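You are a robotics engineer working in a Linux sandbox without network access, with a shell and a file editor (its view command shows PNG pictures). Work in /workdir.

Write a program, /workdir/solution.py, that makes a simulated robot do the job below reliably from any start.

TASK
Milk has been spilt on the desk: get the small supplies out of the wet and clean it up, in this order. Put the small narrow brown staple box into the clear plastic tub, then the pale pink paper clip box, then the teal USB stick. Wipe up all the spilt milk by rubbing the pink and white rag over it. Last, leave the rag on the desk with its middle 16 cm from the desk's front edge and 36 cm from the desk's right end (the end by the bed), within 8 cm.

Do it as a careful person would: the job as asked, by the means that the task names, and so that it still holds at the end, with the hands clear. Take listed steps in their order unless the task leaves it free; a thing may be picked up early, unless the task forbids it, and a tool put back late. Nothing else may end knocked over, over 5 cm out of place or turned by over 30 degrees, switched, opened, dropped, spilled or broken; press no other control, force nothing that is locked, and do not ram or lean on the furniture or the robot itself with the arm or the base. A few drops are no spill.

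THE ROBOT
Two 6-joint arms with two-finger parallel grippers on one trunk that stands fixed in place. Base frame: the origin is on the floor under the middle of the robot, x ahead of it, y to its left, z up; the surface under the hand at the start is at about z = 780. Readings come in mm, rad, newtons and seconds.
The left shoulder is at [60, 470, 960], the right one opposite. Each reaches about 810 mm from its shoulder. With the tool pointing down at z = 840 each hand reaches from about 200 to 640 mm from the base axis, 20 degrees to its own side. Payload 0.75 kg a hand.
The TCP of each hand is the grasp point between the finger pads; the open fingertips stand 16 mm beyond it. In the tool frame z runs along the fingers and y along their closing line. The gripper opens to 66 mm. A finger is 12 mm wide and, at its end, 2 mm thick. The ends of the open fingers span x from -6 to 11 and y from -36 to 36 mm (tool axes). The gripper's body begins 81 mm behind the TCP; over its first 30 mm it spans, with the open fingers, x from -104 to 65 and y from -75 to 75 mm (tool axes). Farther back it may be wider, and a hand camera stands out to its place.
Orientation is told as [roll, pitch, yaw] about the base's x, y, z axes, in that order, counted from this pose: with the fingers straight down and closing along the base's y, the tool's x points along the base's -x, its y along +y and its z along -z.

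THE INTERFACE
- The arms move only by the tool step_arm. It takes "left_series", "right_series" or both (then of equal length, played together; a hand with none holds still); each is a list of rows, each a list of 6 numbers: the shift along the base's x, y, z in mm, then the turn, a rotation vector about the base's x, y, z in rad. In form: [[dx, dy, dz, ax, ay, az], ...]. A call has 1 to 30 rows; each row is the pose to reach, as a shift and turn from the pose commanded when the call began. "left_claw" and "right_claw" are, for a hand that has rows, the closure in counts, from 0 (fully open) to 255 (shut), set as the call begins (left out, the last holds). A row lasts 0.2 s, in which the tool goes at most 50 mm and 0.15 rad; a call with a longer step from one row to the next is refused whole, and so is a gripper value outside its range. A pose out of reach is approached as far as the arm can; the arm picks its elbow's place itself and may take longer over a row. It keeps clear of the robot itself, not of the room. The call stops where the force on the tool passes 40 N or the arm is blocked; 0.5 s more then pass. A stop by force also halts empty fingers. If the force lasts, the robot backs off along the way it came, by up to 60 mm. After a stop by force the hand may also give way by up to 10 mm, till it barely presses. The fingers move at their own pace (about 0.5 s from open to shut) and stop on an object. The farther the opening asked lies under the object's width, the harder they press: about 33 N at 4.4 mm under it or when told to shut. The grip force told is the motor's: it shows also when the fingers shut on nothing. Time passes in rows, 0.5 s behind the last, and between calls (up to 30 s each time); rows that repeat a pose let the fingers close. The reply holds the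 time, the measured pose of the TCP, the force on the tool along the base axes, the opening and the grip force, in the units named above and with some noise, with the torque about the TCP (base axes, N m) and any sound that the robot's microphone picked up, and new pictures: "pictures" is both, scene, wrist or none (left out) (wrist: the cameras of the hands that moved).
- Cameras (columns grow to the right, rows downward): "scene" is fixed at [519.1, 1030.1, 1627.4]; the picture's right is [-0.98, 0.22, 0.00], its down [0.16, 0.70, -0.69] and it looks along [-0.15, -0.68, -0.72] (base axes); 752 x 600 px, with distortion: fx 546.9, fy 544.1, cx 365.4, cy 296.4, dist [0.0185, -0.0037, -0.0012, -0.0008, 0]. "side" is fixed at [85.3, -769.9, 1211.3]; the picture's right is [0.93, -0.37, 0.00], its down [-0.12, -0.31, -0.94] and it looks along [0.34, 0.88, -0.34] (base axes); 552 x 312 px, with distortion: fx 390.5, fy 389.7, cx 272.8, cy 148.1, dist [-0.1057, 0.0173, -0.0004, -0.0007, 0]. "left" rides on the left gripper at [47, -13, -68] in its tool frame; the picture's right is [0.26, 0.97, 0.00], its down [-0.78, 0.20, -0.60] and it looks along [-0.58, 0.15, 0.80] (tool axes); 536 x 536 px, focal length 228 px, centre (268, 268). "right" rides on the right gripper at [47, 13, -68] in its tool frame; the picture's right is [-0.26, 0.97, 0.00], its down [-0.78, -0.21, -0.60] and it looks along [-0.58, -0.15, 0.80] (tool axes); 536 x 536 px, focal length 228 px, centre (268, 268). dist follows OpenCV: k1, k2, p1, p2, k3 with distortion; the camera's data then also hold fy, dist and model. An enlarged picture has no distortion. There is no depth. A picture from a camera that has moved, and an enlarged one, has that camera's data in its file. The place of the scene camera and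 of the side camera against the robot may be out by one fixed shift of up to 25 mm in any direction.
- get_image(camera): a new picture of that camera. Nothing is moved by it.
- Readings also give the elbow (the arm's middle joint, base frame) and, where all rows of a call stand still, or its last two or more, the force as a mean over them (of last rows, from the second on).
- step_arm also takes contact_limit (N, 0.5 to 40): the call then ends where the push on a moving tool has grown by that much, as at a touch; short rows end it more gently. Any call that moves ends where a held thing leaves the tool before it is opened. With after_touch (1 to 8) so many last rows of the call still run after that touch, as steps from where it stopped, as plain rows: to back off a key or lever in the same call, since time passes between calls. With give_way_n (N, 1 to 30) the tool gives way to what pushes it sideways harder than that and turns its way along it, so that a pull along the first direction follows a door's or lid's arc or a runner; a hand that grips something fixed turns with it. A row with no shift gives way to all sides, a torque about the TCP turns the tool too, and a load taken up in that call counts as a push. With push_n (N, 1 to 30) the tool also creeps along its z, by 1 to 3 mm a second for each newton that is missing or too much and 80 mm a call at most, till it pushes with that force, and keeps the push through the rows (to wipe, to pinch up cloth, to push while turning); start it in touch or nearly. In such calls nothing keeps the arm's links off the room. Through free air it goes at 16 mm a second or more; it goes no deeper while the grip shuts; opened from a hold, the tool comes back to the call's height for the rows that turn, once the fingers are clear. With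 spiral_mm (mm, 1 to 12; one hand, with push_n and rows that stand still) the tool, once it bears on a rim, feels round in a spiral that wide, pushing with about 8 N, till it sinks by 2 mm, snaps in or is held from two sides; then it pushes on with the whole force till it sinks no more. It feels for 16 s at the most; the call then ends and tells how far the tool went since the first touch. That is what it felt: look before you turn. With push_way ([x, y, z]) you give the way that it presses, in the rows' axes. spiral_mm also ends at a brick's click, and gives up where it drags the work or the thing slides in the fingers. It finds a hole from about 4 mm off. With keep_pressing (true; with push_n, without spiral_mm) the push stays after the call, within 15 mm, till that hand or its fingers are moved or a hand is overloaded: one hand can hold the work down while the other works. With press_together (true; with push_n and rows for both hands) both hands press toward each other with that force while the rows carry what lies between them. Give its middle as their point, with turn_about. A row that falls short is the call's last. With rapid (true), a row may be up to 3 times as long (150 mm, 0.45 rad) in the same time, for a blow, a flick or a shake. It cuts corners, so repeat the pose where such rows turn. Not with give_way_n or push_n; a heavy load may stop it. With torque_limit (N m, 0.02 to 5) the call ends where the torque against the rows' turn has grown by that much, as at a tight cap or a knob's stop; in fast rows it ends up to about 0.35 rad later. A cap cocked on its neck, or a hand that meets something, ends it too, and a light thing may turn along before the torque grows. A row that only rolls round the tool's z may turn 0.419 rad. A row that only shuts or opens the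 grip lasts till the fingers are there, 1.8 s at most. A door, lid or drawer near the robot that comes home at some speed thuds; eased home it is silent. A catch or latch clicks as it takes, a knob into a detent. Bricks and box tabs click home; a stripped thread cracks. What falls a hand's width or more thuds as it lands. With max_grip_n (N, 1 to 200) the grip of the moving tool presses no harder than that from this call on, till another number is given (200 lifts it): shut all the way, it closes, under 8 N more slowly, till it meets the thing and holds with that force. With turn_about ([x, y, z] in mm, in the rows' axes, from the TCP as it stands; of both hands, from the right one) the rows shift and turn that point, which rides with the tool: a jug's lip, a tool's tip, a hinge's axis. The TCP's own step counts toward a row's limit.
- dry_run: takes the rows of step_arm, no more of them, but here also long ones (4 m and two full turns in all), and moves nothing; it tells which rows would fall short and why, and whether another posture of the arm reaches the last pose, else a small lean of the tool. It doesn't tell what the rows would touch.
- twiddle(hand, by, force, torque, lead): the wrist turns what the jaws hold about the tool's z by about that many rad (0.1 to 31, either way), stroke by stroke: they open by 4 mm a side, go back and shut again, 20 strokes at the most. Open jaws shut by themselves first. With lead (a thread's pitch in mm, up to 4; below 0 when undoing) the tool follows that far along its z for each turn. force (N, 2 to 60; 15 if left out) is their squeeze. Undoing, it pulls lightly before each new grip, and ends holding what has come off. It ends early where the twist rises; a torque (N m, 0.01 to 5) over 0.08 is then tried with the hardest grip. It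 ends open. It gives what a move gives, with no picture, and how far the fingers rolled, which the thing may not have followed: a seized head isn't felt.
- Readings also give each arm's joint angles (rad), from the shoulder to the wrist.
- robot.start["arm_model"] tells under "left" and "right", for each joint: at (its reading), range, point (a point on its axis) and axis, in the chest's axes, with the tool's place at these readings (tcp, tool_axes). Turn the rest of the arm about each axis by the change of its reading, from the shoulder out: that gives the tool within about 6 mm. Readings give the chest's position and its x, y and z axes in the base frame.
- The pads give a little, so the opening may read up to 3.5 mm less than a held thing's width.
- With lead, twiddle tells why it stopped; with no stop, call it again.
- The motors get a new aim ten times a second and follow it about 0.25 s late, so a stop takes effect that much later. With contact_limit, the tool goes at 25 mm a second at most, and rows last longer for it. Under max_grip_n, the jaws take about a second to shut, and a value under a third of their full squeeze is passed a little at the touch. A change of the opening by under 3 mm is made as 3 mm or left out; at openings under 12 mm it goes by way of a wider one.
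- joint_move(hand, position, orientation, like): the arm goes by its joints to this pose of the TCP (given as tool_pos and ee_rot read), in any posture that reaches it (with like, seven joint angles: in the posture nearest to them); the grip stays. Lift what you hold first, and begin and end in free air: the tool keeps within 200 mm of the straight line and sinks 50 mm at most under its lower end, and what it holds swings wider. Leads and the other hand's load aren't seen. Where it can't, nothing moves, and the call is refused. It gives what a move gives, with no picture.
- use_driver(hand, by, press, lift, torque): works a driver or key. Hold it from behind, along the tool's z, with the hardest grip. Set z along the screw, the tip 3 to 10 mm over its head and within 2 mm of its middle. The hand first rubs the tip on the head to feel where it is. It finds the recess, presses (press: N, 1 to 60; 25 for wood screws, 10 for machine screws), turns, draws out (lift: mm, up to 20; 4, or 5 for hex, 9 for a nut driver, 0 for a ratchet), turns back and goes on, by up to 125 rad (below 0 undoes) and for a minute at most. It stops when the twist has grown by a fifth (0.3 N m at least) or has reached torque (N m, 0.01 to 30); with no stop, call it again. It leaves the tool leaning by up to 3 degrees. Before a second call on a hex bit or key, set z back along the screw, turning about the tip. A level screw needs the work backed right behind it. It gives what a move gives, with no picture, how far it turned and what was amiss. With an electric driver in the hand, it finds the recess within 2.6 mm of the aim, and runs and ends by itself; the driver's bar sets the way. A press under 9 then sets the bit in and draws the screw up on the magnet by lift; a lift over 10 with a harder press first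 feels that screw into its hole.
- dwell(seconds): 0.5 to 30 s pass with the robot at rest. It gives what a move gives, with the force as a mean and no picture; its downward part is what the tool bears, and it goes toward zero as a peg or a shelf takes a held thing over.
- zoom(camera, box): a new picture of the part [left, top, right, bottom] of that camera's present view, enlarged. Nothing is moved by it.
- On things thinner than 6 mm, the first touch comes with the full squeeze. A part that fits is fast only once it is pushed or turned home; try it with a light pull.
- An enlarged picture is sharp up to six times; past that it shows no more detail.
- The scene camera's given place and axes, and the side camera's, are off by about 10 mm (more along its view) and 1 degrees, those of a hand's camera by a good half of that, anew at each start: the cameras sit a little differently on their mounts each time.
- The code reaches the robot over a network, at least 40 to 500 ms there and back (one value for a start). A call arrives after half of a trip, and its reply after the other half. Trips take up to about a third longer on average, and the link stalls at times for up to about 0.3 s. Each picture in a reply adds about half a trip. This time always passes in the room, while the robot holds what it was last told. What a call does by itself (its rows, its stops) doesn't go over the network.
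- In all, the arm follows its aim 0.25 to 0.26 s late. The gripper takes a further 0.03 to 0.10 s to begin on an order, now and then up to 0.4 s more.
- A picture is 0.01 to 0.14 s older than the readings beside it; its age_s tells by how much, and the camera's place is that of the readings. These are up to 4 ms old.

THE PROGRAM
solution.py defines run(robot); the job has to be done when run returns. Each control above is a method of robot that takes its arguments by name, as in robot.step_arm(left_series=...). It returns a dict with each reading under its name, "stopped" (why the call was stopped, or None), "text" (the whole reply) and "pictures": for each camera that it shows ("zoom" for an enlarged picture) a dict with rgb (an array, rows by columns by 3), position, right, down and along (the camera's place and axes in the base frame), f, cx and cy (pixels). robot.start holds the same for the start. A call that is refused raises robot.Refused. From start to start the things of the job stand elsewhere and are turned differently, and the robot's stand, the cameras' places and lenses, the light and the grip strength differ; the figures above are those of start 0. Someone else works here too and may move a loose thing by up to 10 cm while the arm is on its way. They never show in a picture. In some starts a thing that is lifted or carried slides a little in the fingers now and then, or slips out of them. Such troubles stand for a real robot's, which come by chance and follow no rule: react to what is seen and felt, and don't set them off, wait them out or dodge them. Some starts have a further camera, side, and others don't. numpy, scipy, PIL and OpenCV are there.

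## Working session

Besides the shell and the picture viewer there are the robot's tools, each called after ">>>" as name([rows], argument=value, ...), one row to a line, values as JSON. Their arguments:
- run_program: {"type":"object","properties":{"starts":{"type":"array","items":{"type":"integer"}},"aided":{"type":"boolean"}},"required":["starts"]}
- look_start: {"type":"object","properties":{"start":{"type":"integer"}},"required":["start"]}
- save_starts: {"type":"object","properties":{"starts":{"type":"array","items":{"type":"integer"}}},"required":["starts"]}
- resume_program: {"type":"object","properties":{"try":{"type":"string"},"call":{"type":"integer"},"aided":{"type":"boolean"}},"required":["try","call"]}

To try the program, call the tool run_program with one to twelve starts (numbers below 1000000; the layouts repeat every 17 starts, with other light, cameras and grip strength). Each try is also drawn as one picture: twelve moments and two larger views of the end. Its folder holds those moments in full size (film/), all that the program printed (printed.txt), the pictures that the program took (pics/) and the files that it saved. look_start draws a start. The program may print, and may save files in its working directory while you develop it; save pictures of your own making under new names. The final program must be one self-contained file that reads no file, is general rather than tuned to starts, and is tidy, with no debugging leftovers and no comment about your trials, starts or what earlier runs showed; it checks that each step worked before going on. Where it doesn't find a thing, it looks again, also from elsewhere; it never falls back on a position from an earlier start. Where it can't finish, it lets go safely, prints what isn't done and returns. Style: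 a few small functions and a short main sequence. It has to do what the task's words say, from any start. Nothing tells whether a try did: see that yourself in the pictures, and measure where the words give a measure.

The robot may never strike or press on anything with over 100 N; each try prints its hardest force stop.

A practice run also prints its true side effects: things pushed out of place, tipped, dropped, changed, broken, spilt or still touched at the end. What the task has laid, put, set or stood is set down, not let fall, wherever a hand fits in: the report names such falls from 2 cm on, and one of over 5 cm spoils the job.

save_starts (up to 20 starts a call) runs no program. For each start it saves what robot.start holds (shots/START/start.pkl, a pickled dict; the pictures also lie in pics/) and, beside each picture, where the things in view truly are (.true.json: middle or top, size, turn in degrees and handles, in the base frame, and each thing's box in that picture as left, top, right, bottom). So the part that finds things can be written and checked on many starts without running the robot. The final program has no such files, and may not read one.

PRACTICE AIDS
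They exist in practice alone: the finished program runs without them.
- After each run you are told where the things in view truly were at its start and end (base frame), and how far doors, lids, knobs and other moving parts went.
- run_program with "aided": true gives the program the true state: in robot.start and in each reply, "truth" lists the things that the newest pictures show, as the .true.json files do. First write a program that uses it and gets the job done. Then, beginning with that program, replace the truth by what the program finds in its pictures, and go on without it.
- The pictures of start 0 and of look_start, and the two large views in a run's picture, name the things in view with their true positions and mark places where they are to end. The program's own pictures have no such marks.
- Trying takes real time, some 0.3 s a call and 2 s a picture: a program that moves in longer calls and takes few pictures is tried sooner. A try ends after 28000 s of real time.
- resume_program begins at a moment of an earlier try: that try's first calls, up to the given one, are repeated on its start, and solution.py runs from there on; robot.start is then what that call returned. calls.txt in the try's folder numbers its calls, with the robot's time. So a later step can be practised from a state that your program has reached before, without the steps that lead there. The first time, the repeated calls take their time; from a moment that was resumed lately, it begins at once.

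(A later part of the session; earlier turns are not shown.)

View /workdir/view/a.png

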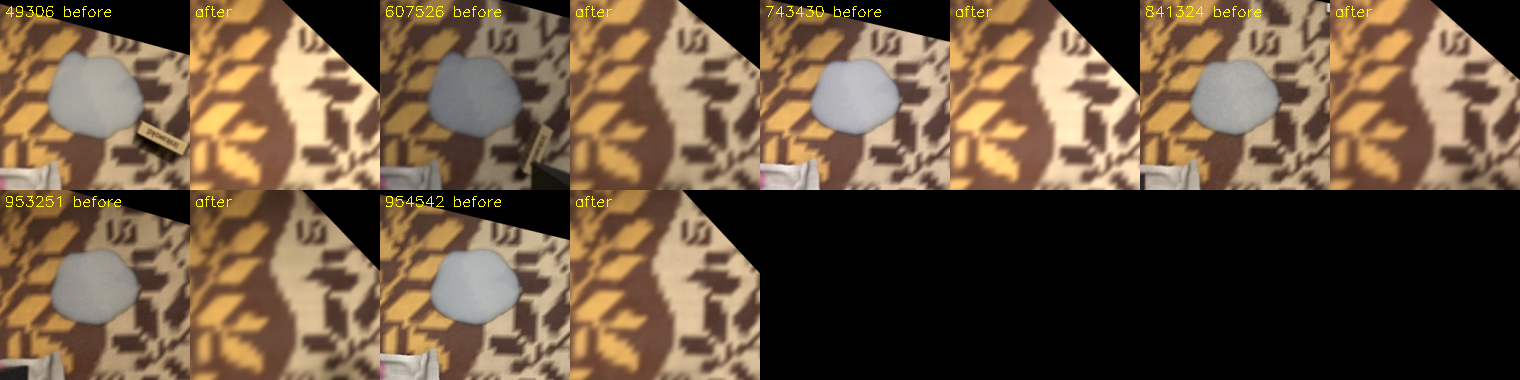

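>>> run_program(starts=[535756,881505,294465,740039,74781,668413])

```text
start 535756: the program ran to its end; ended at 566 s after 297 calls; force stops 0; side effects: none; picture: runs/043_start535756/film.png
truly, at the start (base frame, mm): staple box middle [452.0, -63.0, 793.0], turned 159.0 degrees; clear tub middle [351.0, 370.0, 810.0], turned -6.0 degrees; paper clip box middle [380.0, 120.0, 791.0], turned -41.0 degrees; usb stick middle [275.0, -1.0, 784.0], turned -90.0 degrees; pink rag middle [569.0, -267.0, 788.0], its own corners [[487.0, -201.0, 781.0], [535.0, -323.0, 781.0], [646.0, -342.0, 785.0], [647.0, -190.0, 781.0]], 46% lying open; front desk strip top [355.0, 285.0, 780.0], turned -90.0 degrees
truly, at the end (base frame, mm): staple box middle [349.0, 329.0, 797.0], turned -5.0 degrees; clear tub middle [349.0, 373.0, 810.0], turned -5.0 degrees; paper clip box middle [347.0, 370.0, 795.0], turned 85.0 degrees; usb stick middle [360.0, 415.0, 788.0], turned -90.0 degrees; pink rag middle [396.0, -24.0, 792.0], its own corners [[413.0, -10.0, 781.0], [361.0, -69.0, 784.0], [443.0, -23.0, 789.0], [394.0, 22.0, 781.0]], 23% lying open; front desk strip top [355.0, 285.0, 780.0], turned -90.0 degrees; lower blue folder cover middle [674.0, -13.0, 796.0], turned to -0.0 degrees (shut 0.0, open 178.0); lower blue folder middle [673.0, -13.0, 794.0], turned -86.0 degrees; near power lead middle [586.0, 303.0, 786.0]; upper blue folder cover middle [689.0, -6.0, 801.0], turned to -0.0 degrees (shut 0.0, open 178.0); upper blue folder middle [688.0, -6.0, 799.0], turned -86.0 degrees; crumpled plastic bag middle [596.0, 288.0, 784.0], its own corners [[509.0, 391.0, 787.0], [519.0, 202.0, 780.0], [680.0, 184.0, 781.0], [678.0, 383.0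, 780.0]], 80% lying open; bottom paper sheet middle [688.0, 63.0, 805.0], its own corners [[576.0, 153.0, 794.0], [589.0, -42.0, 795.0], [800.0, -28.0, 816.0], [786.0, 168.0, 815.0]], 100% lying open; top paper sheet middle [689.0, 64.0, 806.0], its own corners [[574.0, 151.0, 794.0], [594.0, -44.0, 796.0], [804.0, -22.0, 817.0], [783.0, 173.0, 815.0]], 100% lying open; middle paper sheet middle [690.0, 65.0, 806.0], its own corners [[572.0, 148.0, 794.0], [598.0, -46.0, 797.0], [808.0, -17.0, 817.0], [781.0, 177.0, 815.0]], 100% lying open; video lead middle [657.0, 104.0, 784.0]
truly, parts that move: socket one switch turns from -11 (shut) to 11 (open) degrees: -11 at the start, -11 to -11 on the way, -11 at the end; lower blue folder cover turns from 0 (shut) to 178 (open) degrees: -0 at the start, -0 to -0 on the way, -0 at the end; upper blue folder cover turns from 0 (shut) to 178 (open) degrees: -0 at the start, -0 to -0 on the way, -0 at the end; yellow folder cover turns from 0 (shut) to 178 (open) degrees: -0 at the start, -0 to -0 on the way, -0 at the end; left key slides from 0 (shut) to 3 (open) mm: -0 at the start, -0 to -0 on the way, -0 at the end; down key slides from 0 (shut) to 3 (open) mm: -0 at the start, -0 to -0 on the way, -0 at the end; number pad dot key slides from 0 (shut) to 3 (open) mm: -0 at the start, -0 to -0 on the way, -0 at the end; number pad zero key slides from 0 (shut) to 3 (open) mm: -0 at the start, -0 to -0 on the way, -0 at the end

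start 881505: the program ran to its end; ended at 452 s after 208 calls; force stops 0; side effects: none; picture: runs/043_start881505/film.png
truly, at the start (base frame, mm): staple box middle [420.0, -24.0, 793.0], turned 75.0 degrees; clear tub middle [387.0, 366.0, 810.0], turned 101.0 degrees; paper clip box middle [420.0, 126.0, 791.0], turned 155.0 degrees; usb stick middle [325.0, -1.0, 784.0], turned -90.0 degrees; pink rag middle [619.0, -267.0, 788.0], its own corners [[537.0, -201.0, 781.0], [585.0, -323.0, 781.0], [696.0, -342.0, 785.0], [697.0, -190.0, 781.0]], 46% lying open; front desk strip top [405.0, 285.0, 780.0], turned -90.0 degrees; near power lead middle [636.0, 304.0, 786.0]; crumpled plastic bag middle [646.0, 288.0, 784.0], its own corners [[559.0, 391.0, 787.0], [569.0, 202.0, 780.0], [730.0, 184.0, 781.0], [728.0, 384.0, 780.0]], 80% lying open; near lead plug middle [659.0, 283.0, 800.0], turned 35.0 degrees; video lead middle [707.0, 104.0, 784.0]
truly, at the end (base frame, mm): staple box middle [320.0, 350.0, 797.0], turned 111.0 degrees; clear tub middle [376.0, 367.0, 810.0], turned 101.0 degrees; paper clip box middle [360.0, 363.0, 795.0], turned -171.0 degrees; usb stick middle [409.0, 368.0, 788.0], turned -158.0 degrees; pink rag middle [420.0, -24.0, 791.0], its own corners [[423.0, -28.0, 781.0], [403.0, -73.0, 782.0], [487.0, -44.0, 781.0], [426.0, 19.0, 781.0]], 26% lying open; front desk strip top [405.0, 285.0, 780.0], turned -90.0 degrees; lower blue folder cover middle [724.0, -12.0, 796.0], turned to -0.0 degrees (shut 0.0, open 178.0); lower blue folder middle [723.0, -13.0, 794.0], turned -86.0 degrees
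truly, parts that move: lower blue folder cover turns from 0 (shut) to 178 (open) degrees: -0 at the start, -0 to -0 on the way, -0 at the end; upper blue folder cover turns from 0 (shut) to 178 (open) degrees: -0 at the start, -0 to -0 on the way, -0 at the end; yellow folder cover turns from 0 (shut) to 178 (open) degrees: -0 at the start, -0 to -0 on the way, -0 at the end; right ctrl key slides from 0 (shut) to 3 (open) mm: -0 at the start, -0 to -0 on the way, -0 at the end; number pad dot key slides from 0 (shut) to 3 (open) mm: -0 at the start, -0 to -0 on the way, -0 at the end; number pad zero key slides from 0 (shut) to 3 (open) mm: -0 at the start, -0 to -0 on the way, -0 at the end; number pad enter key slides from 0 (shut) to 3 (open) mm: -0 at the start, -0 to -0 on the way, -0 at the end; right key slides from 0 (shut) to 3 (open) mm: -0 at the start, -0 to -0 on the way, -0 at the end

start 294465: the program ran to its end; ended at 380 s after 229 calls; force stops 0; side effects: none; picture: runs/043_start294465/film.png
truly, at the start (base frame, mm): staple box middle [412.0, -30.0, 793.0], turned 179.0 degrees; clear tub middle [360.0, 196.0, 810.0], turned -108.0 degrees; paper clip box middle [318.0, 37.0, 791.0], turned 114.0 degrees; usb stick middle [325.0, -51.0, 784.0], turned -90.0 degrees; pink rag middle [619.0, -317.0, 788.0], its own corners [[537.0, -251.0, 781.0], [585.0, -373.0, 781.0], [696.0, -392.0, 785.0], [697.0, -240.0, 781.0]], 46% lying open; front desk strip top [405.0, 235.0, 780.0], turned -90.0 degrees; near power lead middle [636.0, 254.0, 786.0]; crumpled plastic bag middle [646.0, 238.0, 784.0], its own corners [[559.0, 341.0, 787.0], [569.0, 152.0, 780.0], [730.0, 134.0, 781.0], [728.0, 334.0, 780.0]], 80%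 lying open; near lead plug middle [659.0, 233.0, 800.0], turned 35.0 degrees; video lead middle [707.0, 54.0, 784.0]
truly, at the end (base frame, mm): staple box middle [404.0, 185.0, 797.0], turned -106.0 degrees; clear tub middle [357.0, 198.0, 810.0], turned -108.0 degrees; paper clip box middle [362.0, 193.0, 795.0], turned -20.0 degrees; usb stick middle [318.0, 202.0, 788.0], turned -33.0 degrees; pink rag middle [427.0, -71.0, 794.0], its own corners [[413.0, -84.0, 781.0], [404.0, -113.0, 784.0], [435.0, -89.0, 781.0], [401.0, -16.0, 783.0]], 19% lying open; front desk strip top [405.0, 235.0, 780.0], turned -90.0 degrees; lower blue folder cover middle [724.0, -62.0, 796.0], turned to -0.0 degrees (shut 0.0, open 178.0); lower blue folder middle [723.0, -63.0, 794.0], turned -86.0 degrees; upper blue folder cover middle [739.0, -55.0, 801.0], turned to -0.0 degrees (shut 0.0, open 178.0); upper blue folder middle [738.0, -56.0, 799.0], turned -86.0 degrees; bottom paper sheet middle [738.0, 13.0, 805.0], its own corners [[626.0, 104.0, 794.0], [639.0, -92.0, 795.0], [850.0, -78.0, 816.0], [836.0, 118.0, 815.0]], 100% lying open; top paper sheet middle [739.0, 15.0, 806.0], its own corners [[624.0, 101.0, 794.0], [644.0, -94.0, 796.0], [854.0, -72.0, 817.0], [833.0, 123.0, 815.0]], 100% lying open; middle paper sheet middle [740.0, 15.0, 806.0], its own corners [[622.0, 98.0, 794.0], [648.0, -96.0, 797.0], [858.0, -67.0, 817.0], [831.0, 127.0, 815.0]], 100% lying open; video lead middle [707.0, 54.0, 784.0]
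truly, parts that move: socket one switch turns from -11 (shut) to 11 (open) degrees: -11 at the start, -11 to -11 on the way, -11 at the end; lower blue folder cover turns from 0 (shut) to 178 (open) degrees: -0 at the start, -0 to -0 on the way, -0 at the end; upper blue folder cover turns from 0 (shut) to 178 (open) degrees: -0 at the start, -0 to -0 on the way, -0 at the end; yellow folder cover turns from 0 (shut) to 178 (open) degrees: -0 at the start, -0 to -0 on the way, -0 at the end; number pad zero key slides from 0 (shut) to 3 (open) mm: -0 at the start, -0 to -0 on the way, -0 at the end; number pad dot key slides from 0 (shut) to 3 (open) mm: -0 at the start, -0 to -0 on the way, -0 at the end; right key slides from 0 (shut) to 3 (open) mm: -0 at the start, -0 to -0 on the way, -0 at the end; down key slides from 0 (shut) to 3 (open) mm: -0 at the start, -0 to -0 on the way, -0 at the end

start 740039: the program ran to its end; ended at 385 s after 212 calls; force stops 0; side effects: none; picture: runs/043_start740039/film.png
truly, at the start (base frame, mm): staple box middle [431.0, -60.0, 793.0], turned -177.0 degrees; clear tub middle [325.0, 196.0, 810.0], turned -28.0 degrees; paper clip box middle [382.0, 58.0, 791.0], turned -77.0 degrees; usb stick middle [275.0, -1.0, 784.0], turned -90.0 degrees; pink rag middle [569.0, -267.0, 788.0], its own corners [[487.0, -201.0, 781.0], [535.0, -323.0, 781.0], [646.0, -342.0, 785.0], [647.0, -190.0, 781.0]], 46% lying open; front desk strip top [355.0, 285.0, 780.0], turned -90.0 degrees; video lead middle [657.0, 104.0, 784.0]; crumpled plastic bag middle [596.0, 288.0, 784.0], its own corners [[509.0, 391.0, 787.0], [519.0, 202.0, 780.0], [680.0, 184.0, 781.0], [678.0, 383.0, 780.0]], 80% lying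 open; near power lead middle [586.0, 303.0, 786.0]; near lead plug middle [609.0, 283.0, 800.0], turned 35.0 degrees; bottom paper sheet middle [688.0, 63.0, 805.0], its own corners [[576.0, 153.0, 794.0], [589.0, -42.0, 795.0], [800.0, -28.0, 816.0], [786.0, 168.0, 815.0]], 100% lying open; top paper sheet middle [689.0, 64.0, 806.0], its own corners [[574.0, 151.0, 794.0], [594.0, -44.0, 796.0], [804.0, -22.0, 817.0], [783.0, 173.0, 815.0]], 100% lying open; middle paper sheet middle [690.0, 65.0, 806.0], its own corners [[572.0, 148.0, 794.0], [598.0, -46.0, 797.0], [808.0, -17.0, 817.0], [781.0, 177.0, 815.0]], 100% lying open; lower blue folder cover middle [674.0, -13.0, 796.0], turned to -0.0 degrees (shut 0.0, open 178.0); lower blue folder middle [673.0, -13.0, 794.0], turned -86.0 degrees; upper blue folder cover middle [689.0, -6.0, 801.0], turned to -0.0 degrees (shut 0.0, open 178.0)
truly, at the end (base frame, mm): staple box middle [308.0, 169.0, 797.0], turned -27.0 degrees; clear tub middle [329.0, 205.0, 810.0], turned -28.0 degrees; paper clip box middle [324.0, 200.0, 795.0], turned -118.0 degrees; usb stick middle [354.0, 239.0, 788.0], turned -126.0 degrees; pink rag middle [389.0, -31.0, 792.0], its own corners [[360.0, -8.0, 781.0], [350.0, -77.0, 782.0], [448.0, -45.0, 781.0], [407.0, 26.0, 782.0]], 26% lying open; front desk strip top [355.0, 285.0, 780.0], turned -90.0 degrees; near power lead middle [586.0, 303.0, 786.0]; lower blue folder cover middle [674.0, -13.0, 796.0], turned to -0.0 degrees (shut 0.0, open 178.0); lower blue folder middle [673.0, -13.0, 794.0], turned -86.0 degrees; upper blue folder cover middle [689.0, -6.0, 801.0], turned to -0.0 degrees (shut 0.0, open 178.0); upper blue folder middle [688.0, -6.0, 799.0], turned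 -86.0 degrees; crumpled plastic bag middle [596.0, 288.0, 784.0], its own corners [[509.0, 391.0, 787.0], [519.0, 202.0, 780.0], [680.0, 184.0, 781.0], [678.0, 383.0, 780.0]], 80% lying open; bottom paper sheet middle [688.0, 63.0, 805.0], its own corners [[576.0, 153.0, 794.0], [589.0, -42.0, 795.0], [800.0, -28.0, 816.0], [786.0, 168.0, 815.0]], 100% lying open; near lead plug middle [609.0, 283.0, 800.0], turned 35.0 degrees; top paper sheet middle [689.0, 64.0, 806.0], its own corners [[574.0, 151.0, 794.0], [594.0, -44.0, 796.0], [804.0, -22.0, 817.0], [783.0, 173.0, 815.0]], 100% lying open; middle paper sheet middle [690.0, 65.0, 806.0], its own corners [[572.0, 148.0, 794.0], [598.0, -46.0, 797.0], [808.0, -17.0, 817.0], [781.0, 177.0, 815.0]], 100% lying open
truly, parts that move: lower blue folder cover turns from 0 (shut) to 178 (open) degrees: -0 at the start, -0 to -0 on the way, -0 at the end; upper blue folder cover turns from 0 (shut) to 178 (open) degrees: -0 at the start, -0 to -0 on the way, -0 at the end; socket one switch turns from -11 (shut) to 11 (open) degrees: -11 at the start, -11 to -11 on the way, -11 at the end; yellow folder cover turns from 0 (shut) to 178 (open) degrees: -0 at the start, -0 to -0 on the way, -0 at the end; right key slides from 0 (shut) to 3 (open) mm: -0 at the start, -0 to -0 on the way, -0 at the end; left key slides from 0 (shut) to 3 (open) mm: -0 at the start, -0 to -0 on the way, -0 at the end; down key slides from 0 (shut) to 3 (open) mm: -0 at the start, -0 to -0 on the way, -0 at the end; number pad dot key slides from 0 (shut) to 3 (open) mm: -0 at the start, -0 to -0 on the way, -0 at the end

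start 74781: the program ran to its end; ended at 348 s after 188 calls; force stops 0; side effects: none; picture: runs/043_start74781/film.png
truly, at the start (base frame, mm): staple box middle [431.0, 40.0, 793.0], turned -20.0 degrees; clear tub middle [301.0, 358.0, 810.0], turned -94.0 degrees; paper clip box middle [347.0, 73.0, 791.0], turned -133.0 degrees; usb stick middle [275.0, 49.0, 784.0], turned -90.0 degrees; pink rag middle [569.0, -217.0, 788.0], its own corners [[487.0, -151.0, 781.0], [535.0, -273.0, 781.0], [646.0, -292.0, 785.0], [647.0, -140.0, 781.0]], 46% lying open; front desk strip top [355.0, 335.0, 780.0], turned -90.0 degrees; lower blue folder cover middle [674.0, 38.0, 796.0], turned to -0.0 degrees (shut 0.0, open 178.0); lower blue folder middle [673.0, 37.0, 794.0], turned -86.0 degrees; upper blue folder cover middle [689.0, 45.0, 801.0], turned to -0.0 degrees (shut 0.0, open 178.0); upper blue folder middle [688.0, 44.0, 799.0], turned -86.0 degrees
truly, at the end (base frame, mm): staple box middle [266.0, 360.0, 797.0], turned -91.0 degrees; clear tub middle [307.0, 357.0, 810.0], turned -93.0 degrees; paper clip box middle [298.0, 360.0, 795.0], turned 179.0 degrees; usb stick middle [344.0, 348.0, 788.0], turned 164.0 degrees; pink rag middle [390.0, 22.0, 790.0], its own corners [[405.0, 63.0, 788.0], [369.0, -9.0, 781.0], [430.0, -9.0, 782.0], [379.0, 73.0, 781.0]], 26% lying open; front desk strip top [355.0, 335.0, 780.0], turned -90.0 degrees; lower blue folder cover middle [674.0, 38.0, 796.0], turned to -0.0 degrees (shut 0.0, open 178.0); lower blue folder middle [673.0, 37.0, 794.0], turned -86.0 degrees; video lead middle [657.0, 154.0, 784.0]; bottom paper sheet middle [688.0, 113.0, 805.0], its own corners [[576.0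, 204.0, 794.0], [589.0, 8.0, 795.0], [800.0, 22.0, 816.0], [786.0, 218.0, 815.0]], 100% lying open; top paper sheet middle [689.0, 115.0, 806.0], its own corners [[574.0, 201.0, 794.0], [594.0, 6.0, 796.0], [804.0, 28.0, 817.0], [783.0, 223.0, 815.0]], 100% lying open; middle paper sheet middle [690.0, 115.0, 806.0], its own corners [[572.0, 198.0, 794.0], [598.0, 4.0, 797.0], [808.0, 33.0, 817.0], [781.0, 227.0, 815.0]], 100% lying open; upper blue folder cover middle [689.0, 45.0, 801.0], turned to -0.0 degrees (shut 0.0, open 178.0); upper blue folder middle [688.0, 44.0, 799.0], turned -86.0 degrees; yellow folder cover middle [721.0, 47.0, 807.0], turned to -0.0 degrees (shut 0.0, open 178.0); yellow folder middle [720.0, 47.0, 805.0], turned -84.0 degrees
truly, parts that move: lower blue folder cover turns from 0 (shut) to 178 (open) degrees: -0 at the start, -0 to -0 on the way, -0 at the end; upper blue folder cover turns from 0 (shut) to 178 (open) degrees: -0 at the start, -0 to -0 on the way, -0 at the end; down key slides from 0 (shut) to 3 (open) mm: -0 at the start, -0 to -0 on the way, -0 at the end; right key slides from 0 (shut) to 3 (open) mm: -0 at the start, -0 to -0 on the way, -0 at the end; number pad zero key slides from 0 (shut) to 3 (open) mm: -0 at the start, -0 to -0 on the way, -0 at the end; number pad dot key slides from 0 (shut) to 3 (open) mm: -0 at the start, -0 to -0 on the way, -0 at the end; left key slides from 0 (shut) to 3 (open) mm: -0 at the start, -0 to -0 on the way, -0 at the end; number pad enter key slides from 0 (shut) to 3 (open) mm: -0 at the start, -0 to -0 on the way, -0 at the end

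start 668413: the program ran to its end; ended at 380 s after 185 calls; force stops 0; side effects: none; picture: runs/043_start668413/film.png
truly, at the start (base frame, mm): staple box middle [403.0, 170.0, 793.0], turned 58.0 degrees; clear tub middle [359.0, 324.0, 810.0], turned 49.0 degrees; paper clip box middle [243.0, 169.0, 791.0], turned 140.0 degrees; usb stick middle [275.0, 49.0, 784.0], turned -90.0 degrees; pink rag middle [569.0, -217.0, 788.0], its own corners [[487.0, -151.0, 781.0], [535.0, -273.0, 781.0], [646.0, -292.0, 785.0], [647.0, -140.0, 781.0]], 46% lying open; front desk strip top [355.0, 335.0, 780.0], turned -90.0 degrees; near power lead middle [586.0, 353.0, 786.0]; crumpled plastic bag middle [596.0, 338.0, 784.0], its own corners [[509.0, 441.0, 787.0], [519.0, 252.0, 780.0], [680.0, 234.0, 781.0], [678.0, 433.0, 780.0]], 80% lying open; near lead plug middle [609.0, 333.0, 800.0], turned 35.0 degrees; video lead middle [657.0, 154.0, 784.0]; bottom paper sheet middle [688.0, 113.0, 805.0], its own corners [[576.0, 203.0, 794.0], [589.0, 8.0, 795.0], [800.0, 22.0, 816.0], [786.0, 218.0, 815.0]], 100% lying open; top paper sheet middle [689.0, 114.0, 806.0], its own corners [[574.0, 201.0, 794.0], [594.0, 6.0, 796.0], [804.0, 28.0, 817.0], [783.0, 223.0, 815.0]], 100% lying open
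truly, at the end (base frame, mm): staple box middle [374.0, 302.0, 797.0], turned -132.0 degrees; clear tub middle [350.0, 330.0, 810.0], turned 49.0 degrees; paper clip box middle [353.0, 320.0, 795.0], turned -43.0 degrees; usb stick middle [320.0, 362.0, 788.0], turned -83.0 degrees; pink rag middle [388.0, 24.0, 792.0], its own corners [[390.0, 28.0, 781.0], [358.0, -11.0, 782.0], [436.0, 5.0, 781.0], [393.0, 73.0, 781.0]], 25% lying open; front desk strip top [355.0, 335.0, 780.0], turned -90.0 degrees; lower blue folder cover middle [674.0, 37.0, 796.0], turned to -0.0 degrees (shut 0.0, open 178.0); lower blue folder middle [673.0, 37.0, 794.0], turned -86.0 degrees; video lead middle [657.0, 154.0, 784.0]; bottom paper sheet middle [688.0, 113.0, 805.0], its own corners [[576.0, 203.0, 794.0], [589.0, 8.0, 795.0], [800.0, 22.0, 816.0], [786.0, 218.0, 815.0]], 100% lying open; top paper sheet middle [689.0, 114.0, 806.0], its own corners [[574.0, 201.0, 794.0], [594.0, 6.0, 796.0], [804.0, 28.0, 817.0], [783.0, 223.0, 815.0]], 100% lying open; middle paper sheet middle [690.0, 115.0, 806.0], its own corners [[572.0, 198.0, 794.0], [598.0, 4.0, 797.0], [808.0, 33.0, 817.0], [781.0, 227.0, 815.0]], 100% lying open; upper blue folder cover middle [689.0, 44.0, 801.0], turned to -0.0 degrees (shut 0.0, open 178.0); upper blue folder middle [688.0, 44.0, 799.0], turned -86.0 degrees; yellow folder cover middle [721.0, 47.0, 807.0], turned to -0.0 degrees (shut 0.0, open 178.0); yellow folder middle [720.0, 47.0, 805.0], turned -84.0 degrees
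truly, parts that move: lower blue folder cover turns from 0 (shut) to 178 (open) degrees: -0 at the start, -0 to -0 on the way, -0 at the end; upper blue folder cover turns from 0 (shut) to 178 (open) degrees: -0 at the start, -0 to -0 on the way, -0 at the end; right ctrl key slides from 0 (shut) to 3 (open) mm: -0 at the start, -0 to -0 on the way, -0 at the end; right key slides from 0 (shut) to 3 (open) mm: -0 at the start, -0 to -0 on the way, -0 at the end; number pad zero key slides from 0 (shut) to 3 (open) mm: -0 at the start, -0 to -0 on the way, -0 at the end; number pad dot key slides from 0 (shut) to 3 (open) mm: -0 at the start, -0 to -0 on the way, -0 at the end; left key slides from 0 (shut) to 3 (open) mm: -0 at the start, -0 to -0 on the way, -0 at the end; down key slides from 0 (shut) to 3 (open) mm: -0 at the start, -0 to -0 on the way, -0 at the end
```

```bash
cd /workdir && md5sum solution.py dev/final_v4.py && python3 dev/judge.py 043_start && for d in runs/042_start* runs/043_start*; do echo "== $d"; cat $d/printed.txt; done
```

```text
bc759abad88a5c873a85292c3344bb02  solution.py
bc759abad88a5c873a85292c3344bb02  dev/final_v4.py
043_start294465 film on dark cloth after each pass: 23% 0% 0%
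043_start535756 film on dark cloth after each pass: 40% 0% 3% 3%
043_start668413 film on dark cloth after each pass: 45% 1% 0%
043_start740039 film on dark cloth after each pass: 64% 3% 0%
043_start74781 film on dark cloth after each pass: 28% 3% 2%
043_start881505 film on dark cloth after each pass: 7% 0% 0%
== runs/042_start49306
== runs/042_start607526
== runs/042_start743430
== runs/042_start841324
== runs/042_start953251
== runs/042_start954542
== runs/043_start294465
== runs/043_start535756
== runs/043_start668413
== runs/043_start740039
== runs/043_start74781
== runs/043_start881505
```

View /workdir/view/a.png

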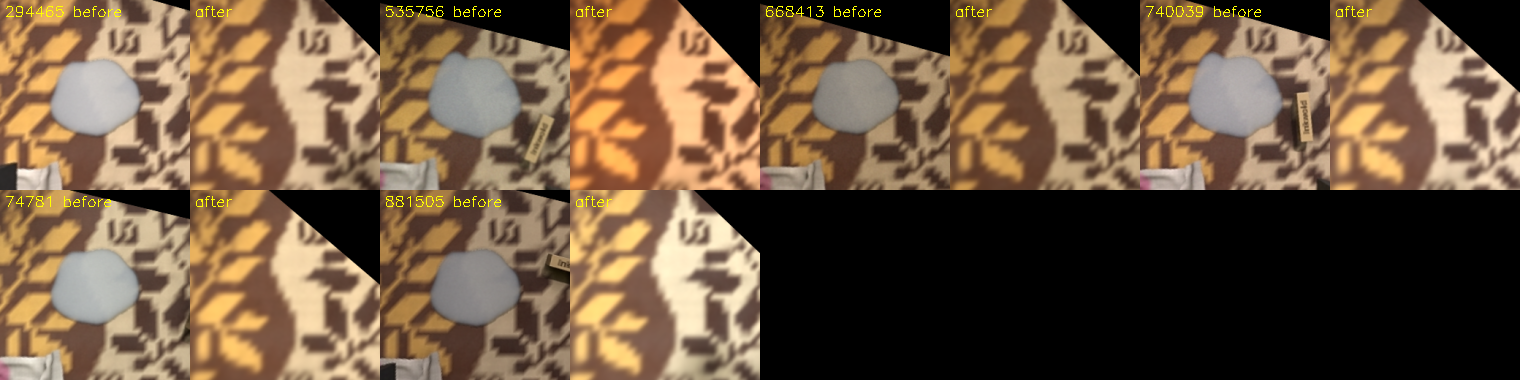

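View /workdir/runs/043_start535756/film.png

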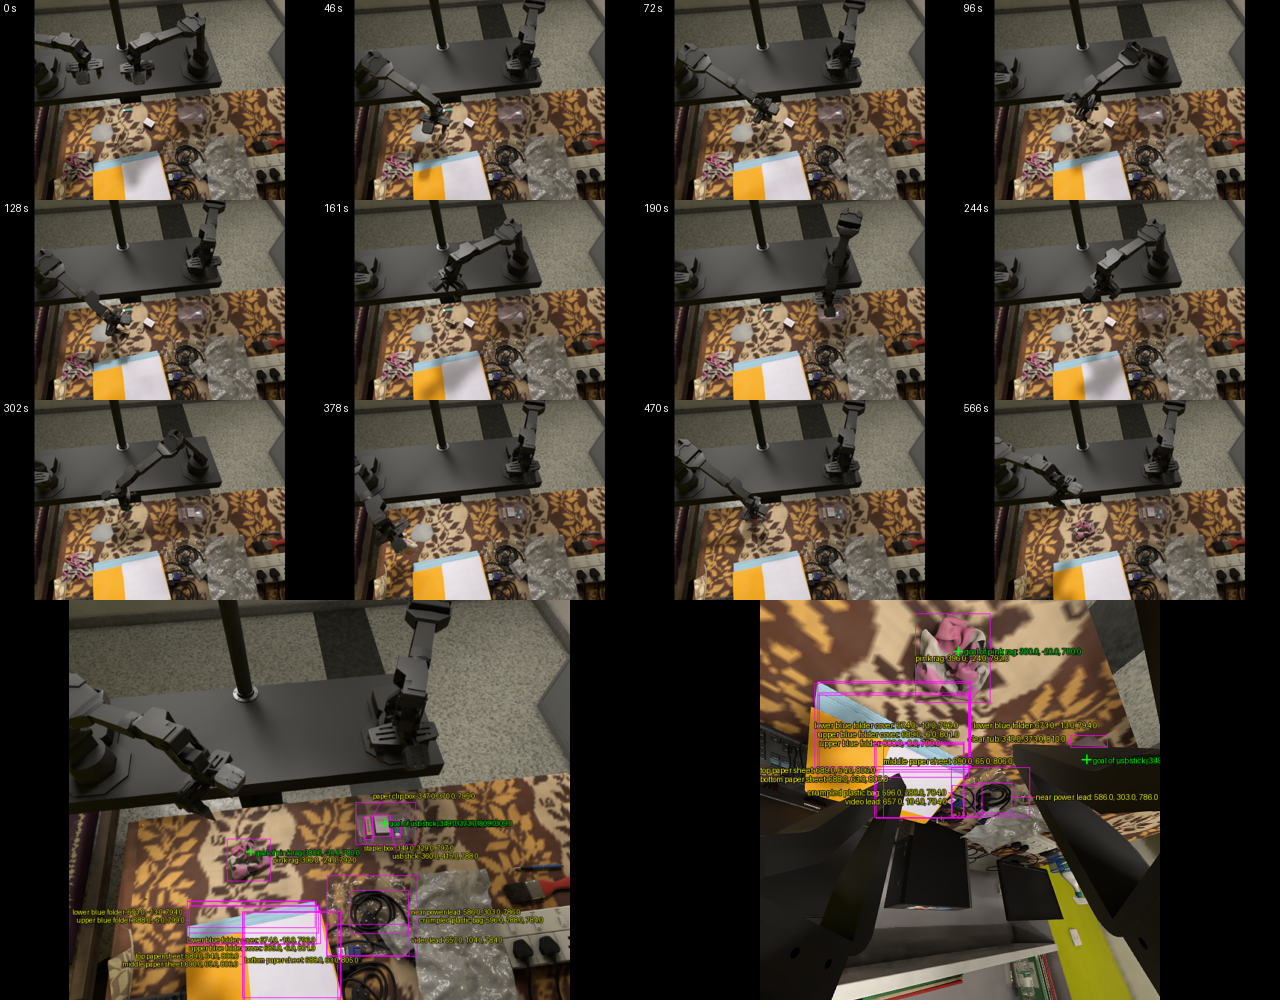

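```bash
cd /workdir && ls runs/043_start535756 && head -c 1500 runs/043_start535756/calls.txt && echo && echo ---- && for d in runs/042_start* runs/043_start*; do echo "$d: $(grep -ciE 'left the|slip|thud|leaves' $d/calls.txt) hits"; done; python3 dev/judge.py 034_start710976 034_start843434 034_start902921
```

```text
calls.txt
film
film.png
pics
printed.txt
solution.py
1 1.1 s step_arm
2 1.4 s get_image
3 3.0 s step_arm
4 3.3 s get_image
5 5.2 s step_arm
6 5.5 s get_image
7 7.2 s step_arm
8 7.5 s get_image
9 8.9 s step_arm
10 9.2 s get_image
11 10.9 s step_arm
12 11.1 s get_image
13 13.2 s step_arm
14 13.5 s get_image
15 15.6 s step_arm
16 15.8 s get_image
17 40.4 s step_arm
18 41.4 s step_arm
19 41.6 s get_image
20 44.0 s step_arm
21 45.2 s step_arm
22 46.1 s step_arm
23 47.2 s step_arm
24 47.4 s get_image
25 49.6 s step_arm
26 50.6 s step_arm
27 50.9 s get_image
28 53.4 s step_arm
29 54.8 s step_arm
30 58.2 s step_arm
31 59.9 s step_arm
32 61.2 s step_arm
33 64.1 s step_arm
34 65.0 s step_arm
35 66.0 s step_arm
36 67.0 s step_arm
37 68.0 s step_arm
38 69.0 s step_arm
39 72.2 s step_arm
40 75.3 s step_arm
41 78.5 s step_arm
42 79.5 s step_arm
43 80.8 s step_arm
44 82.2 s step_arm
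45 83.4 s step_arm
46 84.8 s step_arm
47 87.8 s step_arm
48 90.3 s step_arm
49 90.6 s get_image
50 95.6 s step_arm
51 95.8 s get_image
52 98.0 s step_arm
53 99.0 s step_arm
54 99.2 s get_image
55 101.4 s step_arm
56 102.4 s step_arm
57 103.5 s step_arm
58 106.1 s step_arm
59 106.3 s get_image
60 111.3 s step_arm
61 113.7 s step_arm
62 114.0 s get_image
63 118.1 s step_arm
64 118.4 s get_image
65 120.7 s step_arm
66 121.7 s step_arm
67 121.9 s get_image
68 124.1 s step_arm
69 124.3 s get_image
70 128.2 s step_arm
71 129.6 s step_arm
72 132.7 s step_arm
73 134.4 s step_arm
74 135.4 s step_arm
75 136.9 s step_arm
76 137.9 s step_arm
77 138.9 s step_arm
78 139.8 s ste
----
runs/042_start49306: 0 hits
runs/042_start607526: 0 hits
runs/042_start743430: 0 hits
runs/042_start841324: 0 hits
runs/042_start953251: 0 hits
runs/042_start954542: 0 hits
runs/043_start294465: 0 hits
runs/043_start535756: 0 hits
runs/043_start668413: 0 hits
runs/043_start740039: 0 hits
runs/043_start74781: 0 hits
runs/043_start881505: 0 hits
034_start710976 film on dark cloth after each pass: 29% 0% 0% 0% 0%
034_start843434 film on dark cloth after each pass: 22% 2% 3%
034_start902921 film on dark cloth after each pass: 17% 0% 0%
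```

```bash
cd /workdir && wc solution.py && python3 -m py_compile solution.py && grep -nE "open\(|imwrite|imread|pickle|truth|np\.load|np\.save|TODO|debug|trial|earlier run|start [0-9]" solution.py | cut -c1-200; echo ---; grep -nE "^(import|from) " solution.py; echo ---; grep -n "print(" solution.py | cut -c1-200; echo ---; awk '{ if (length($0)>130) print FILENAME": "FNR": "length($0) }' solution.py | head; echo ---; sed -n '/^def run/,$p' solution.py
```

```text
  984  5505 44157 solution.py
561:    def open(self, width=OPEN):
767:    hand.open(spot.size[1] + 24)
784:    hand.open(hand.width + 7)
830:    hand.open()
887:        hand.open()
942:    desk.right.open()
963:            hand.open(hand.width + 12)
---
6:import itertools
7:from collections import namedtuple
8:from contextlib import suppress
10:import cv2
11:import numpy as np
12:from scipy.ndimage import map_coordinates
13:from scipy.optimize import least_squares, minimize
14:from scipy.spatial.transform import Rotation
---
848:                print(f"The {thing.name} was not set down: it slipped and fell into the tub.")
981:            print(f"Could not {name}: {trouble}. Not done:", "; ".join(rest for rest, _ in STEPS[done:]))
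---
---
def run(robot):
    desk = Desk(robot)
    for done, (name, step) in enumerate(STEPS):
        try:
            step(desk)
        except (Stuck, robot.Refused) as trouble:
            print(f"Could not {name}: {trouble}. Not done:", "; ".join(rest for rest, _ in STEPS[done:]))
            break
    for hand in desk.hands:
        let_go(hand)
```

```bash
cd /workdir && cp view/a.png view/milk034.png && sed -n '735,860p' solution.py && for d in runs/042_start* runs/043_start*; do echo "$d calls $(wc -l < $d/calls.txt) pics $(ls $d/pics/*.png | wc -l) last $(tail -1 $d/calls.txt)"; done
```

```text
UPRIGHT = (0, 5, 10, 15)                # leans, in degrees, at which the hand fits into the tub


def plan_grasp(desk, spot):
    """A hand, its aim, and whether that grasp serves for the tub or only to bring the thing closer."""
    z = TOUCH + (9 if spot.size[2] > 12 else 4)
    for hand, leans in ((desk.left, UPRIGHT), (desk.right, (20, 25, 30)),
                        (desk.left, (20, 25, 30, 35, 40, 45)), (desk.right, (35, 40, 45))):
        aim = hand.least_lean(*spot.place, z, nearest_turn(spot.yaw, hand.bearing(spot.place)), leans)
        if aim:
            return hand, aim, leans is UPRIGHT
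    raise Stuck("it lies out of reach")


def pick_up(desk, thing, hand, aim, wary):
    """Comes down on the thing in steps, looking before each, and lifts it. False if it isn't held.

    A wary hand turns back when a look doesn't show the thing in its place.
    """
    spot = desk.spots[thing]
    desk.make_way(hand)
    hand.travel(aim.backed(CARRY))
    for z in (DESK + 80, DESK + 52, aim.z):
        seen = locate(thing, [hand.look(desk.map)], desk.around(spot.place, 90))
        if seen.score > LIKELY and apart(seen.place, spot.place) < 15:
            spot = seen
        elif wary:
            return False
        x, y = spot.place
        aim = aim._replace(x=np.clip(NEAREST, x, x + 11), y=y, yaw=nearest_turn(spot.yaw, aim.yaw))
        if z > aim.z:
            hand.go(aim.backed(z))
    hand.open(spot.size[1] + 24)
    hand.go(aim, 6, 12)
    if thing is STICK:
        hand.touch()
    if hand.pose[2, 3] > aim.z + 9 or not hand.shut(12, 8):
        return False
    lifted = aim.backed(CARRY)
    hand.go(lifted._replace(x=max(lifted.x, desk.corner[0] + 45)), 10, 25)     # not out over the desk's edge
    return True


def set_down(hand, aim, above=35):
    """Lowers what the hand holds till it stands, and lets go. False if it stops too far above the aim."""
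    hand.go(aim._replace(z=aim.z + 68))
    hand.touch()
    if hand.pose[2, 3] > aim.z + above:
        return False
    hand.open(hand.width + 7)
    return True


def bring_closer(desk, thing, hand):
    """Sets the thing down where the left hand can take it upright, as far as may be from all else."""
    bare = grown(grown(evidence(desk.views, cloth, 0, desk.area) > 0.5, 2), -2)
    room = cv2.distanceTransform(np.uint8(bare), cv2.DIST_L2, 3)[::10, ::10]
    for place in (np.argwhere(room > 0) * 10 + desk.area[::2])[np.argsort(-room[room > 0])]:
        aim = Aim(*place, CARRY, hand.bearing(place), hand.aim.lean)
        upright = Aim(aim.x + 15, aim.y - 15, CARRY, 0, 0)
        if aim.y < desk.left.shoulder[1] and hand.reaches(aim) and desk.left.reaches(upright):
            break
    hand.travel(aim)
    if not set_down(hand, aim._replace(z=TOUCH + 7)):
        raise Stuck("there is no room to set it down")
    desk.expect(thing, place)


def put_in_tub(desk, thing):
    """Carries the thing over a free slot, sees that the tub is still there, and sets it down."""
    hand = desk.left
    for strict in (True, True, False, False):
        tub, place = desk.spots[TUB], desk.free_slot(hand.held)
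        aim = Aim(*place, TOUCH + 10, nearest_turn(tub.yaw + np.pi / 2, hand.bearing(place)), hand.aim.lean)
        hand.travel(aim._replace(z=CARRY))
        seen = locate(TUB, [hand.look(desk.map)], desk.around(tub.place, 220))
        there = seen.score > 0.15 and apart(seen.place, tub.place) < 25
        if (there or not strict) and set_down(hand, aim, 14 if strict else 35):
            desk.expect(thing, place)
            return
        desk.look_into_tub()
    raise Stuck("the way into the tub is blocked")


def carry(desk, thing, wary):
    """One try at taking the thing to the tub, or closer to it. True if it has been set down in the tub."""
    hand, aim, direct = plan_grasp(desk, desk.spots[thing])
    try:
        carried = pick_up(desk, thing, hand, aim, wary)
        if carried:
            put_in_tub(desk, thing) if direct else bring_closer(desk, thing, hand)
    except Slipped:
        carried = False
        desk.expect(thing, hand.pose[:3, 3])
    hand.rise()
    hand.open()
    return carried and direct


def stow(desk, thing):
    """Sets the thing down in the tub, taking it anew wherever it has been moved or has slipped to.

    A second try at the same place isn't wary, since the hand's own shadow can hide a thing from close by.
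    """
    tried = (np.inf, np.inf)
    for _ in range(ATTEMPTS):
        place = desk.known(thing).place
        placed = carry(desk, thing, wary=apart(place, tried) > 15)
        tried = place
        if apart(desk.spots[thing].place, desk.spots[TUB].place) < 160:
            desk.look_into_tub(thing)
        if thing in desk.in_tub:
            if not placed:
                print(f"The {thing.name} was not set down: it slipped and fell into the tub.")
            return
        desk.find(thing)
    raise Stuck("the hand can't get or keep hold of it")


# ---------------------------------------------------------------- the rag

HANG = DESK + 175                       # TCP height at which the rag hangs clear of the desk
RAG_GOAL = (160, 360)                   # from the desk's front edge and from its right end
PASSES = 5


runs/042_start49306 calls 212 pics 38 last 212 378.4 s get_image
runs/042_start607526 calls 211 pics 38 last 211 392.5 s get_image
runs/042_start743430 calls 181 pics 34 last 181 392.8 s get_image
runs/042_start841324 calls 218 pics 38 last 218 432.0 s get_image
runs/042_start953251 calls 211 pics 39 last 211 379.4 s get_image
runs/042_start954542 calls 184 pics 34 last 184 372.9 s get_image
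runs/043_start294465 calls 229 pics 43 last 229 380.0 s get_image
runs/043_start535756 calls 297 pics 54 last 297 565.7 s get_image
runs/043_start668413 calls 185 pics 34 last 185 380.0 s get_image
runs/043_start740039 calls 212 pics 39 last 212 384.8 s get_image
runs/043_start74781 calls 188 pics 34 last 188 347.5 s get_image
runs/043_start881505 calls 208 pics 38 last 208 452.0 s get_image
```

```bash
cd /workdir && cat > dev/contact.py <<'E'
import sys,glob,os,cv2,numpy as np
d=sys.argv[1]; a,b=int(sys.argv[2]),int(sys.argv[3])
F=sorted(glob.glob(f'/workdir/runs/{d}/pics/*.png'))[a:b]
T=[]
for f in F:
    im=cv2.resize(cv2.imread(f),(230,230),interpolation=cv2.INTER_AREA)
    cv2.putText(im,os.path.basename(f)[:-4],(3,14),0,0.5,(0,255,255),1); T.append(im)
while len(T)%7: T.append(np.zeros_like(T[0]))
cv2.imwrite(sys.argv[4],np.vstack([np.hstack(T[i:i+7]) for i in range(0,len(T),7)]))
E
python3 dev/contact.py 043_start535756 10 45 view/c1.png; ls runs/043_start535756/pics/*.png | wc -l
```

```text
54
```

View /workdir/view/c1.png

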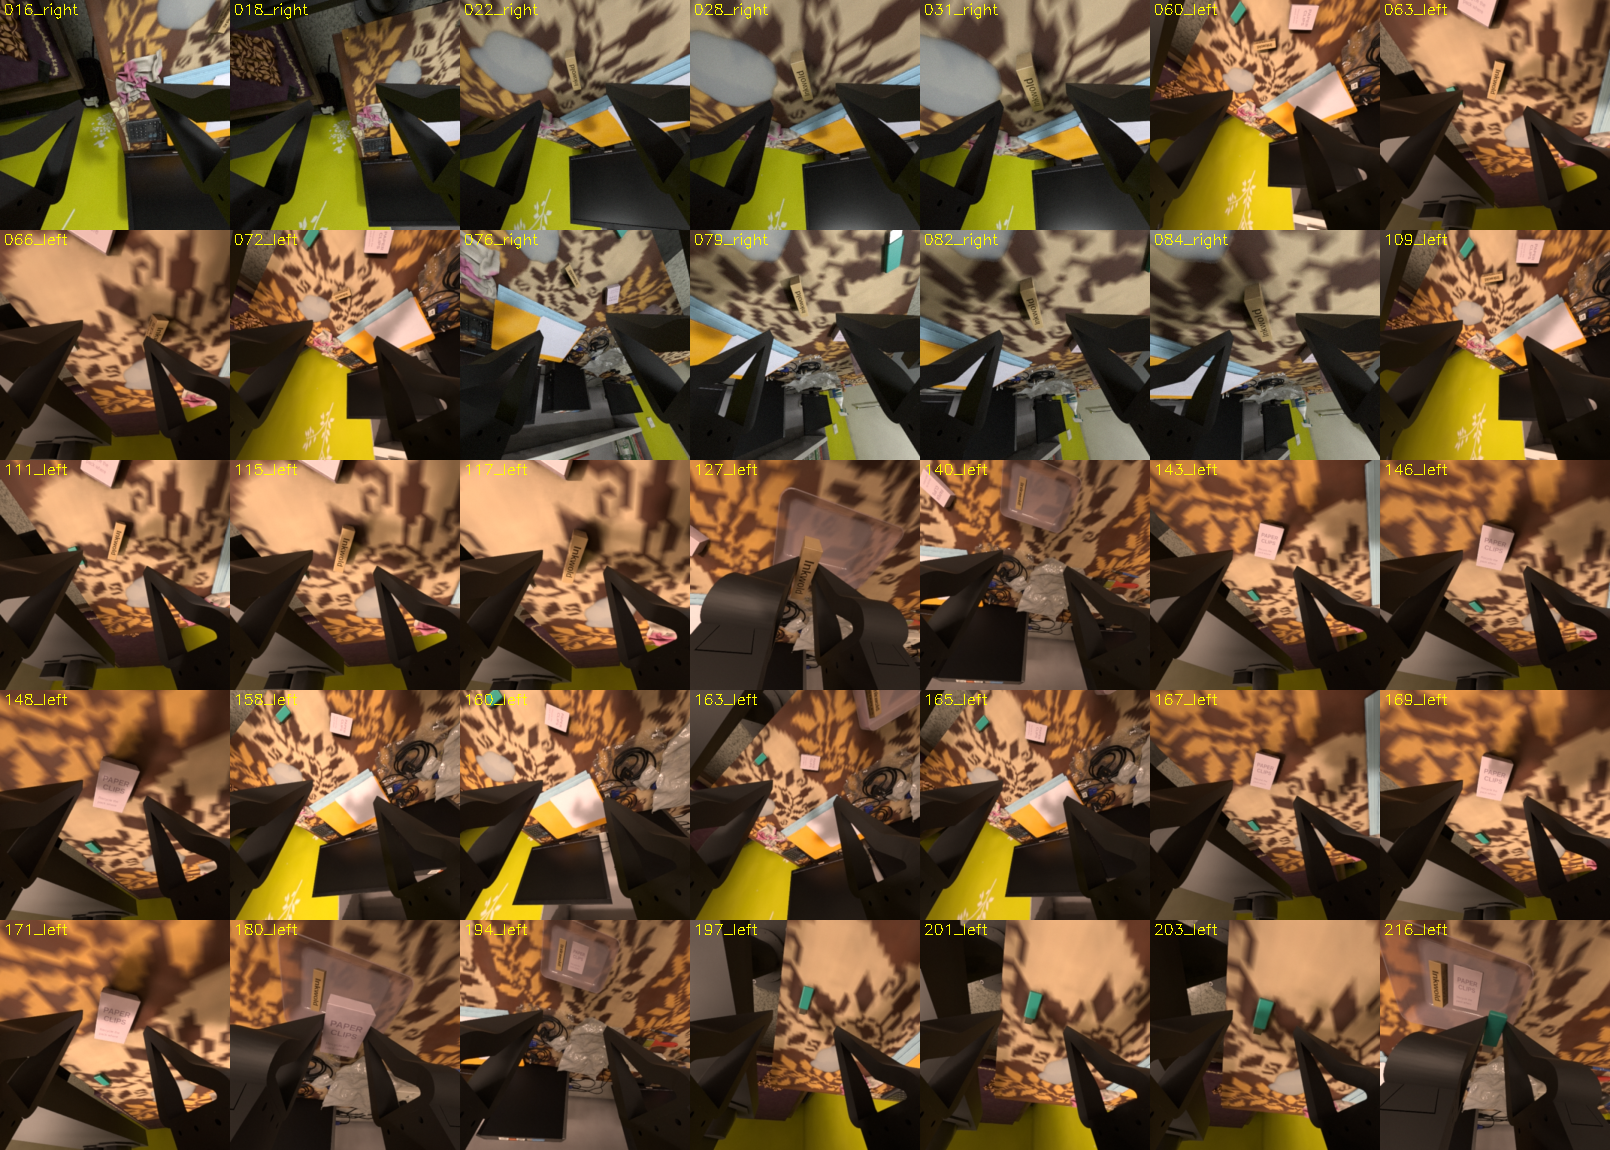

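View /workdir/view/milk034.png

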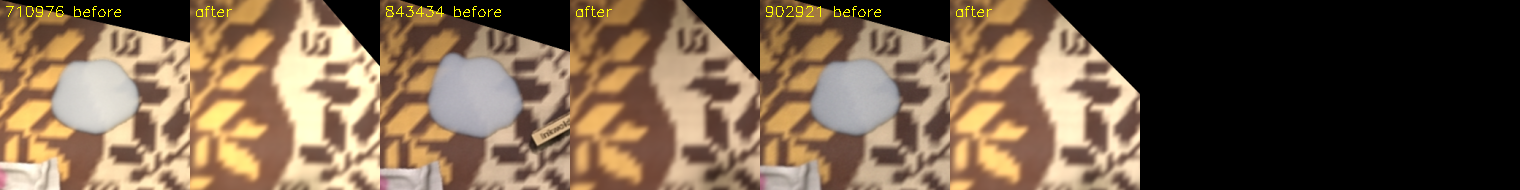

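```bash
cd /workdir && python3 - <<'E'
import glob,os,cv2,numpy as np
runs=['043_start294465','043_start740039','042_start953251','042_start49306','042_start607526','042_start841324','043_start881505']
for r in runs:
    F=sorted(glob.glob(f'runs/{r}/pics/*.png'))
    print(r,' '.join(os.path.basename(f)[:-4].replace('_left','L').replace('_right','R') for f in F[12:]))
rows=[]
for r in runs[:3]:
    F=sorted(glob.glob(f'runs/{r}/pics/*.png'))[12:39]
    T=[]
    for f in F:
        im=cv2.resize(cv2.imread(f),(180,180),interpolation=cv2.INTER_AREA)
        cv2.putText(im,r[9:]+' '+os.path.basename(f)[:5],(3,14),0,0.45,(0,255,255),1); T.append(im)
    while len(T)%9: T.append(np.zeros_like(T[0]))
    rows+=[np.hstack(T[i:i+9]) for i in range(0,len(T),9)]
cv2.imwrite('view/c2.png',np.vstack(rows))
E
```

```text
043_start294465 022R 025R 032R 035R 039R 041R 043R 069L 072L 074L 077L 079L 090L 104L 109L 112L 115L 125L 140L 142L 146L 151L 164L 177L 180R 183R 185R 211L 233L 254L 265R
043_start740039 021R 023R 025R 051L 054L 058L 061L 064L 073L 089L 093L 096L 098L 109L 123L 126L 128L 130L 143L 156L 160R 162R 164R 191L 214L 235L 248R
042_start953251 022R 025R 029R 053L 056L 058L 061L 063L 073L 088L 092L 094L 096L 107L 120L 125L 129L 132L 146L 159L 162R 165R 167R 193L 214L 236L 246R
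042_start49306 022R 024R 027R 055L 057L 061L 063L 074L 089L 092L 095L 097L 108L 121L 125L 128L 130L 143L 156L 160R 162R 165R 191L 214L 235L 248R
042_start607526 022L 024L 027L 051L 054L 057L 060L 070L 087L 090L 094L 096L 105L 120L 122L 125L 129L 143L 155L 159R 161R 163R 189L 213L 234L 247L
042_start841324 023R 025R 028R 054L 058L 061L 064L 074L 091L 096L 100L 104L 114L 130L 132L 135L 138L 152L 164L 168R 170R 172R 199L 223L 244L 257R
043_start881505 023R 025R 028R 054L 057L 059L 062L 073L 087L 090L 095L 099L 109L 123L 125L 128L 131L 145L 159L 162R 164R 166R 193L 215L 235L 247R
```

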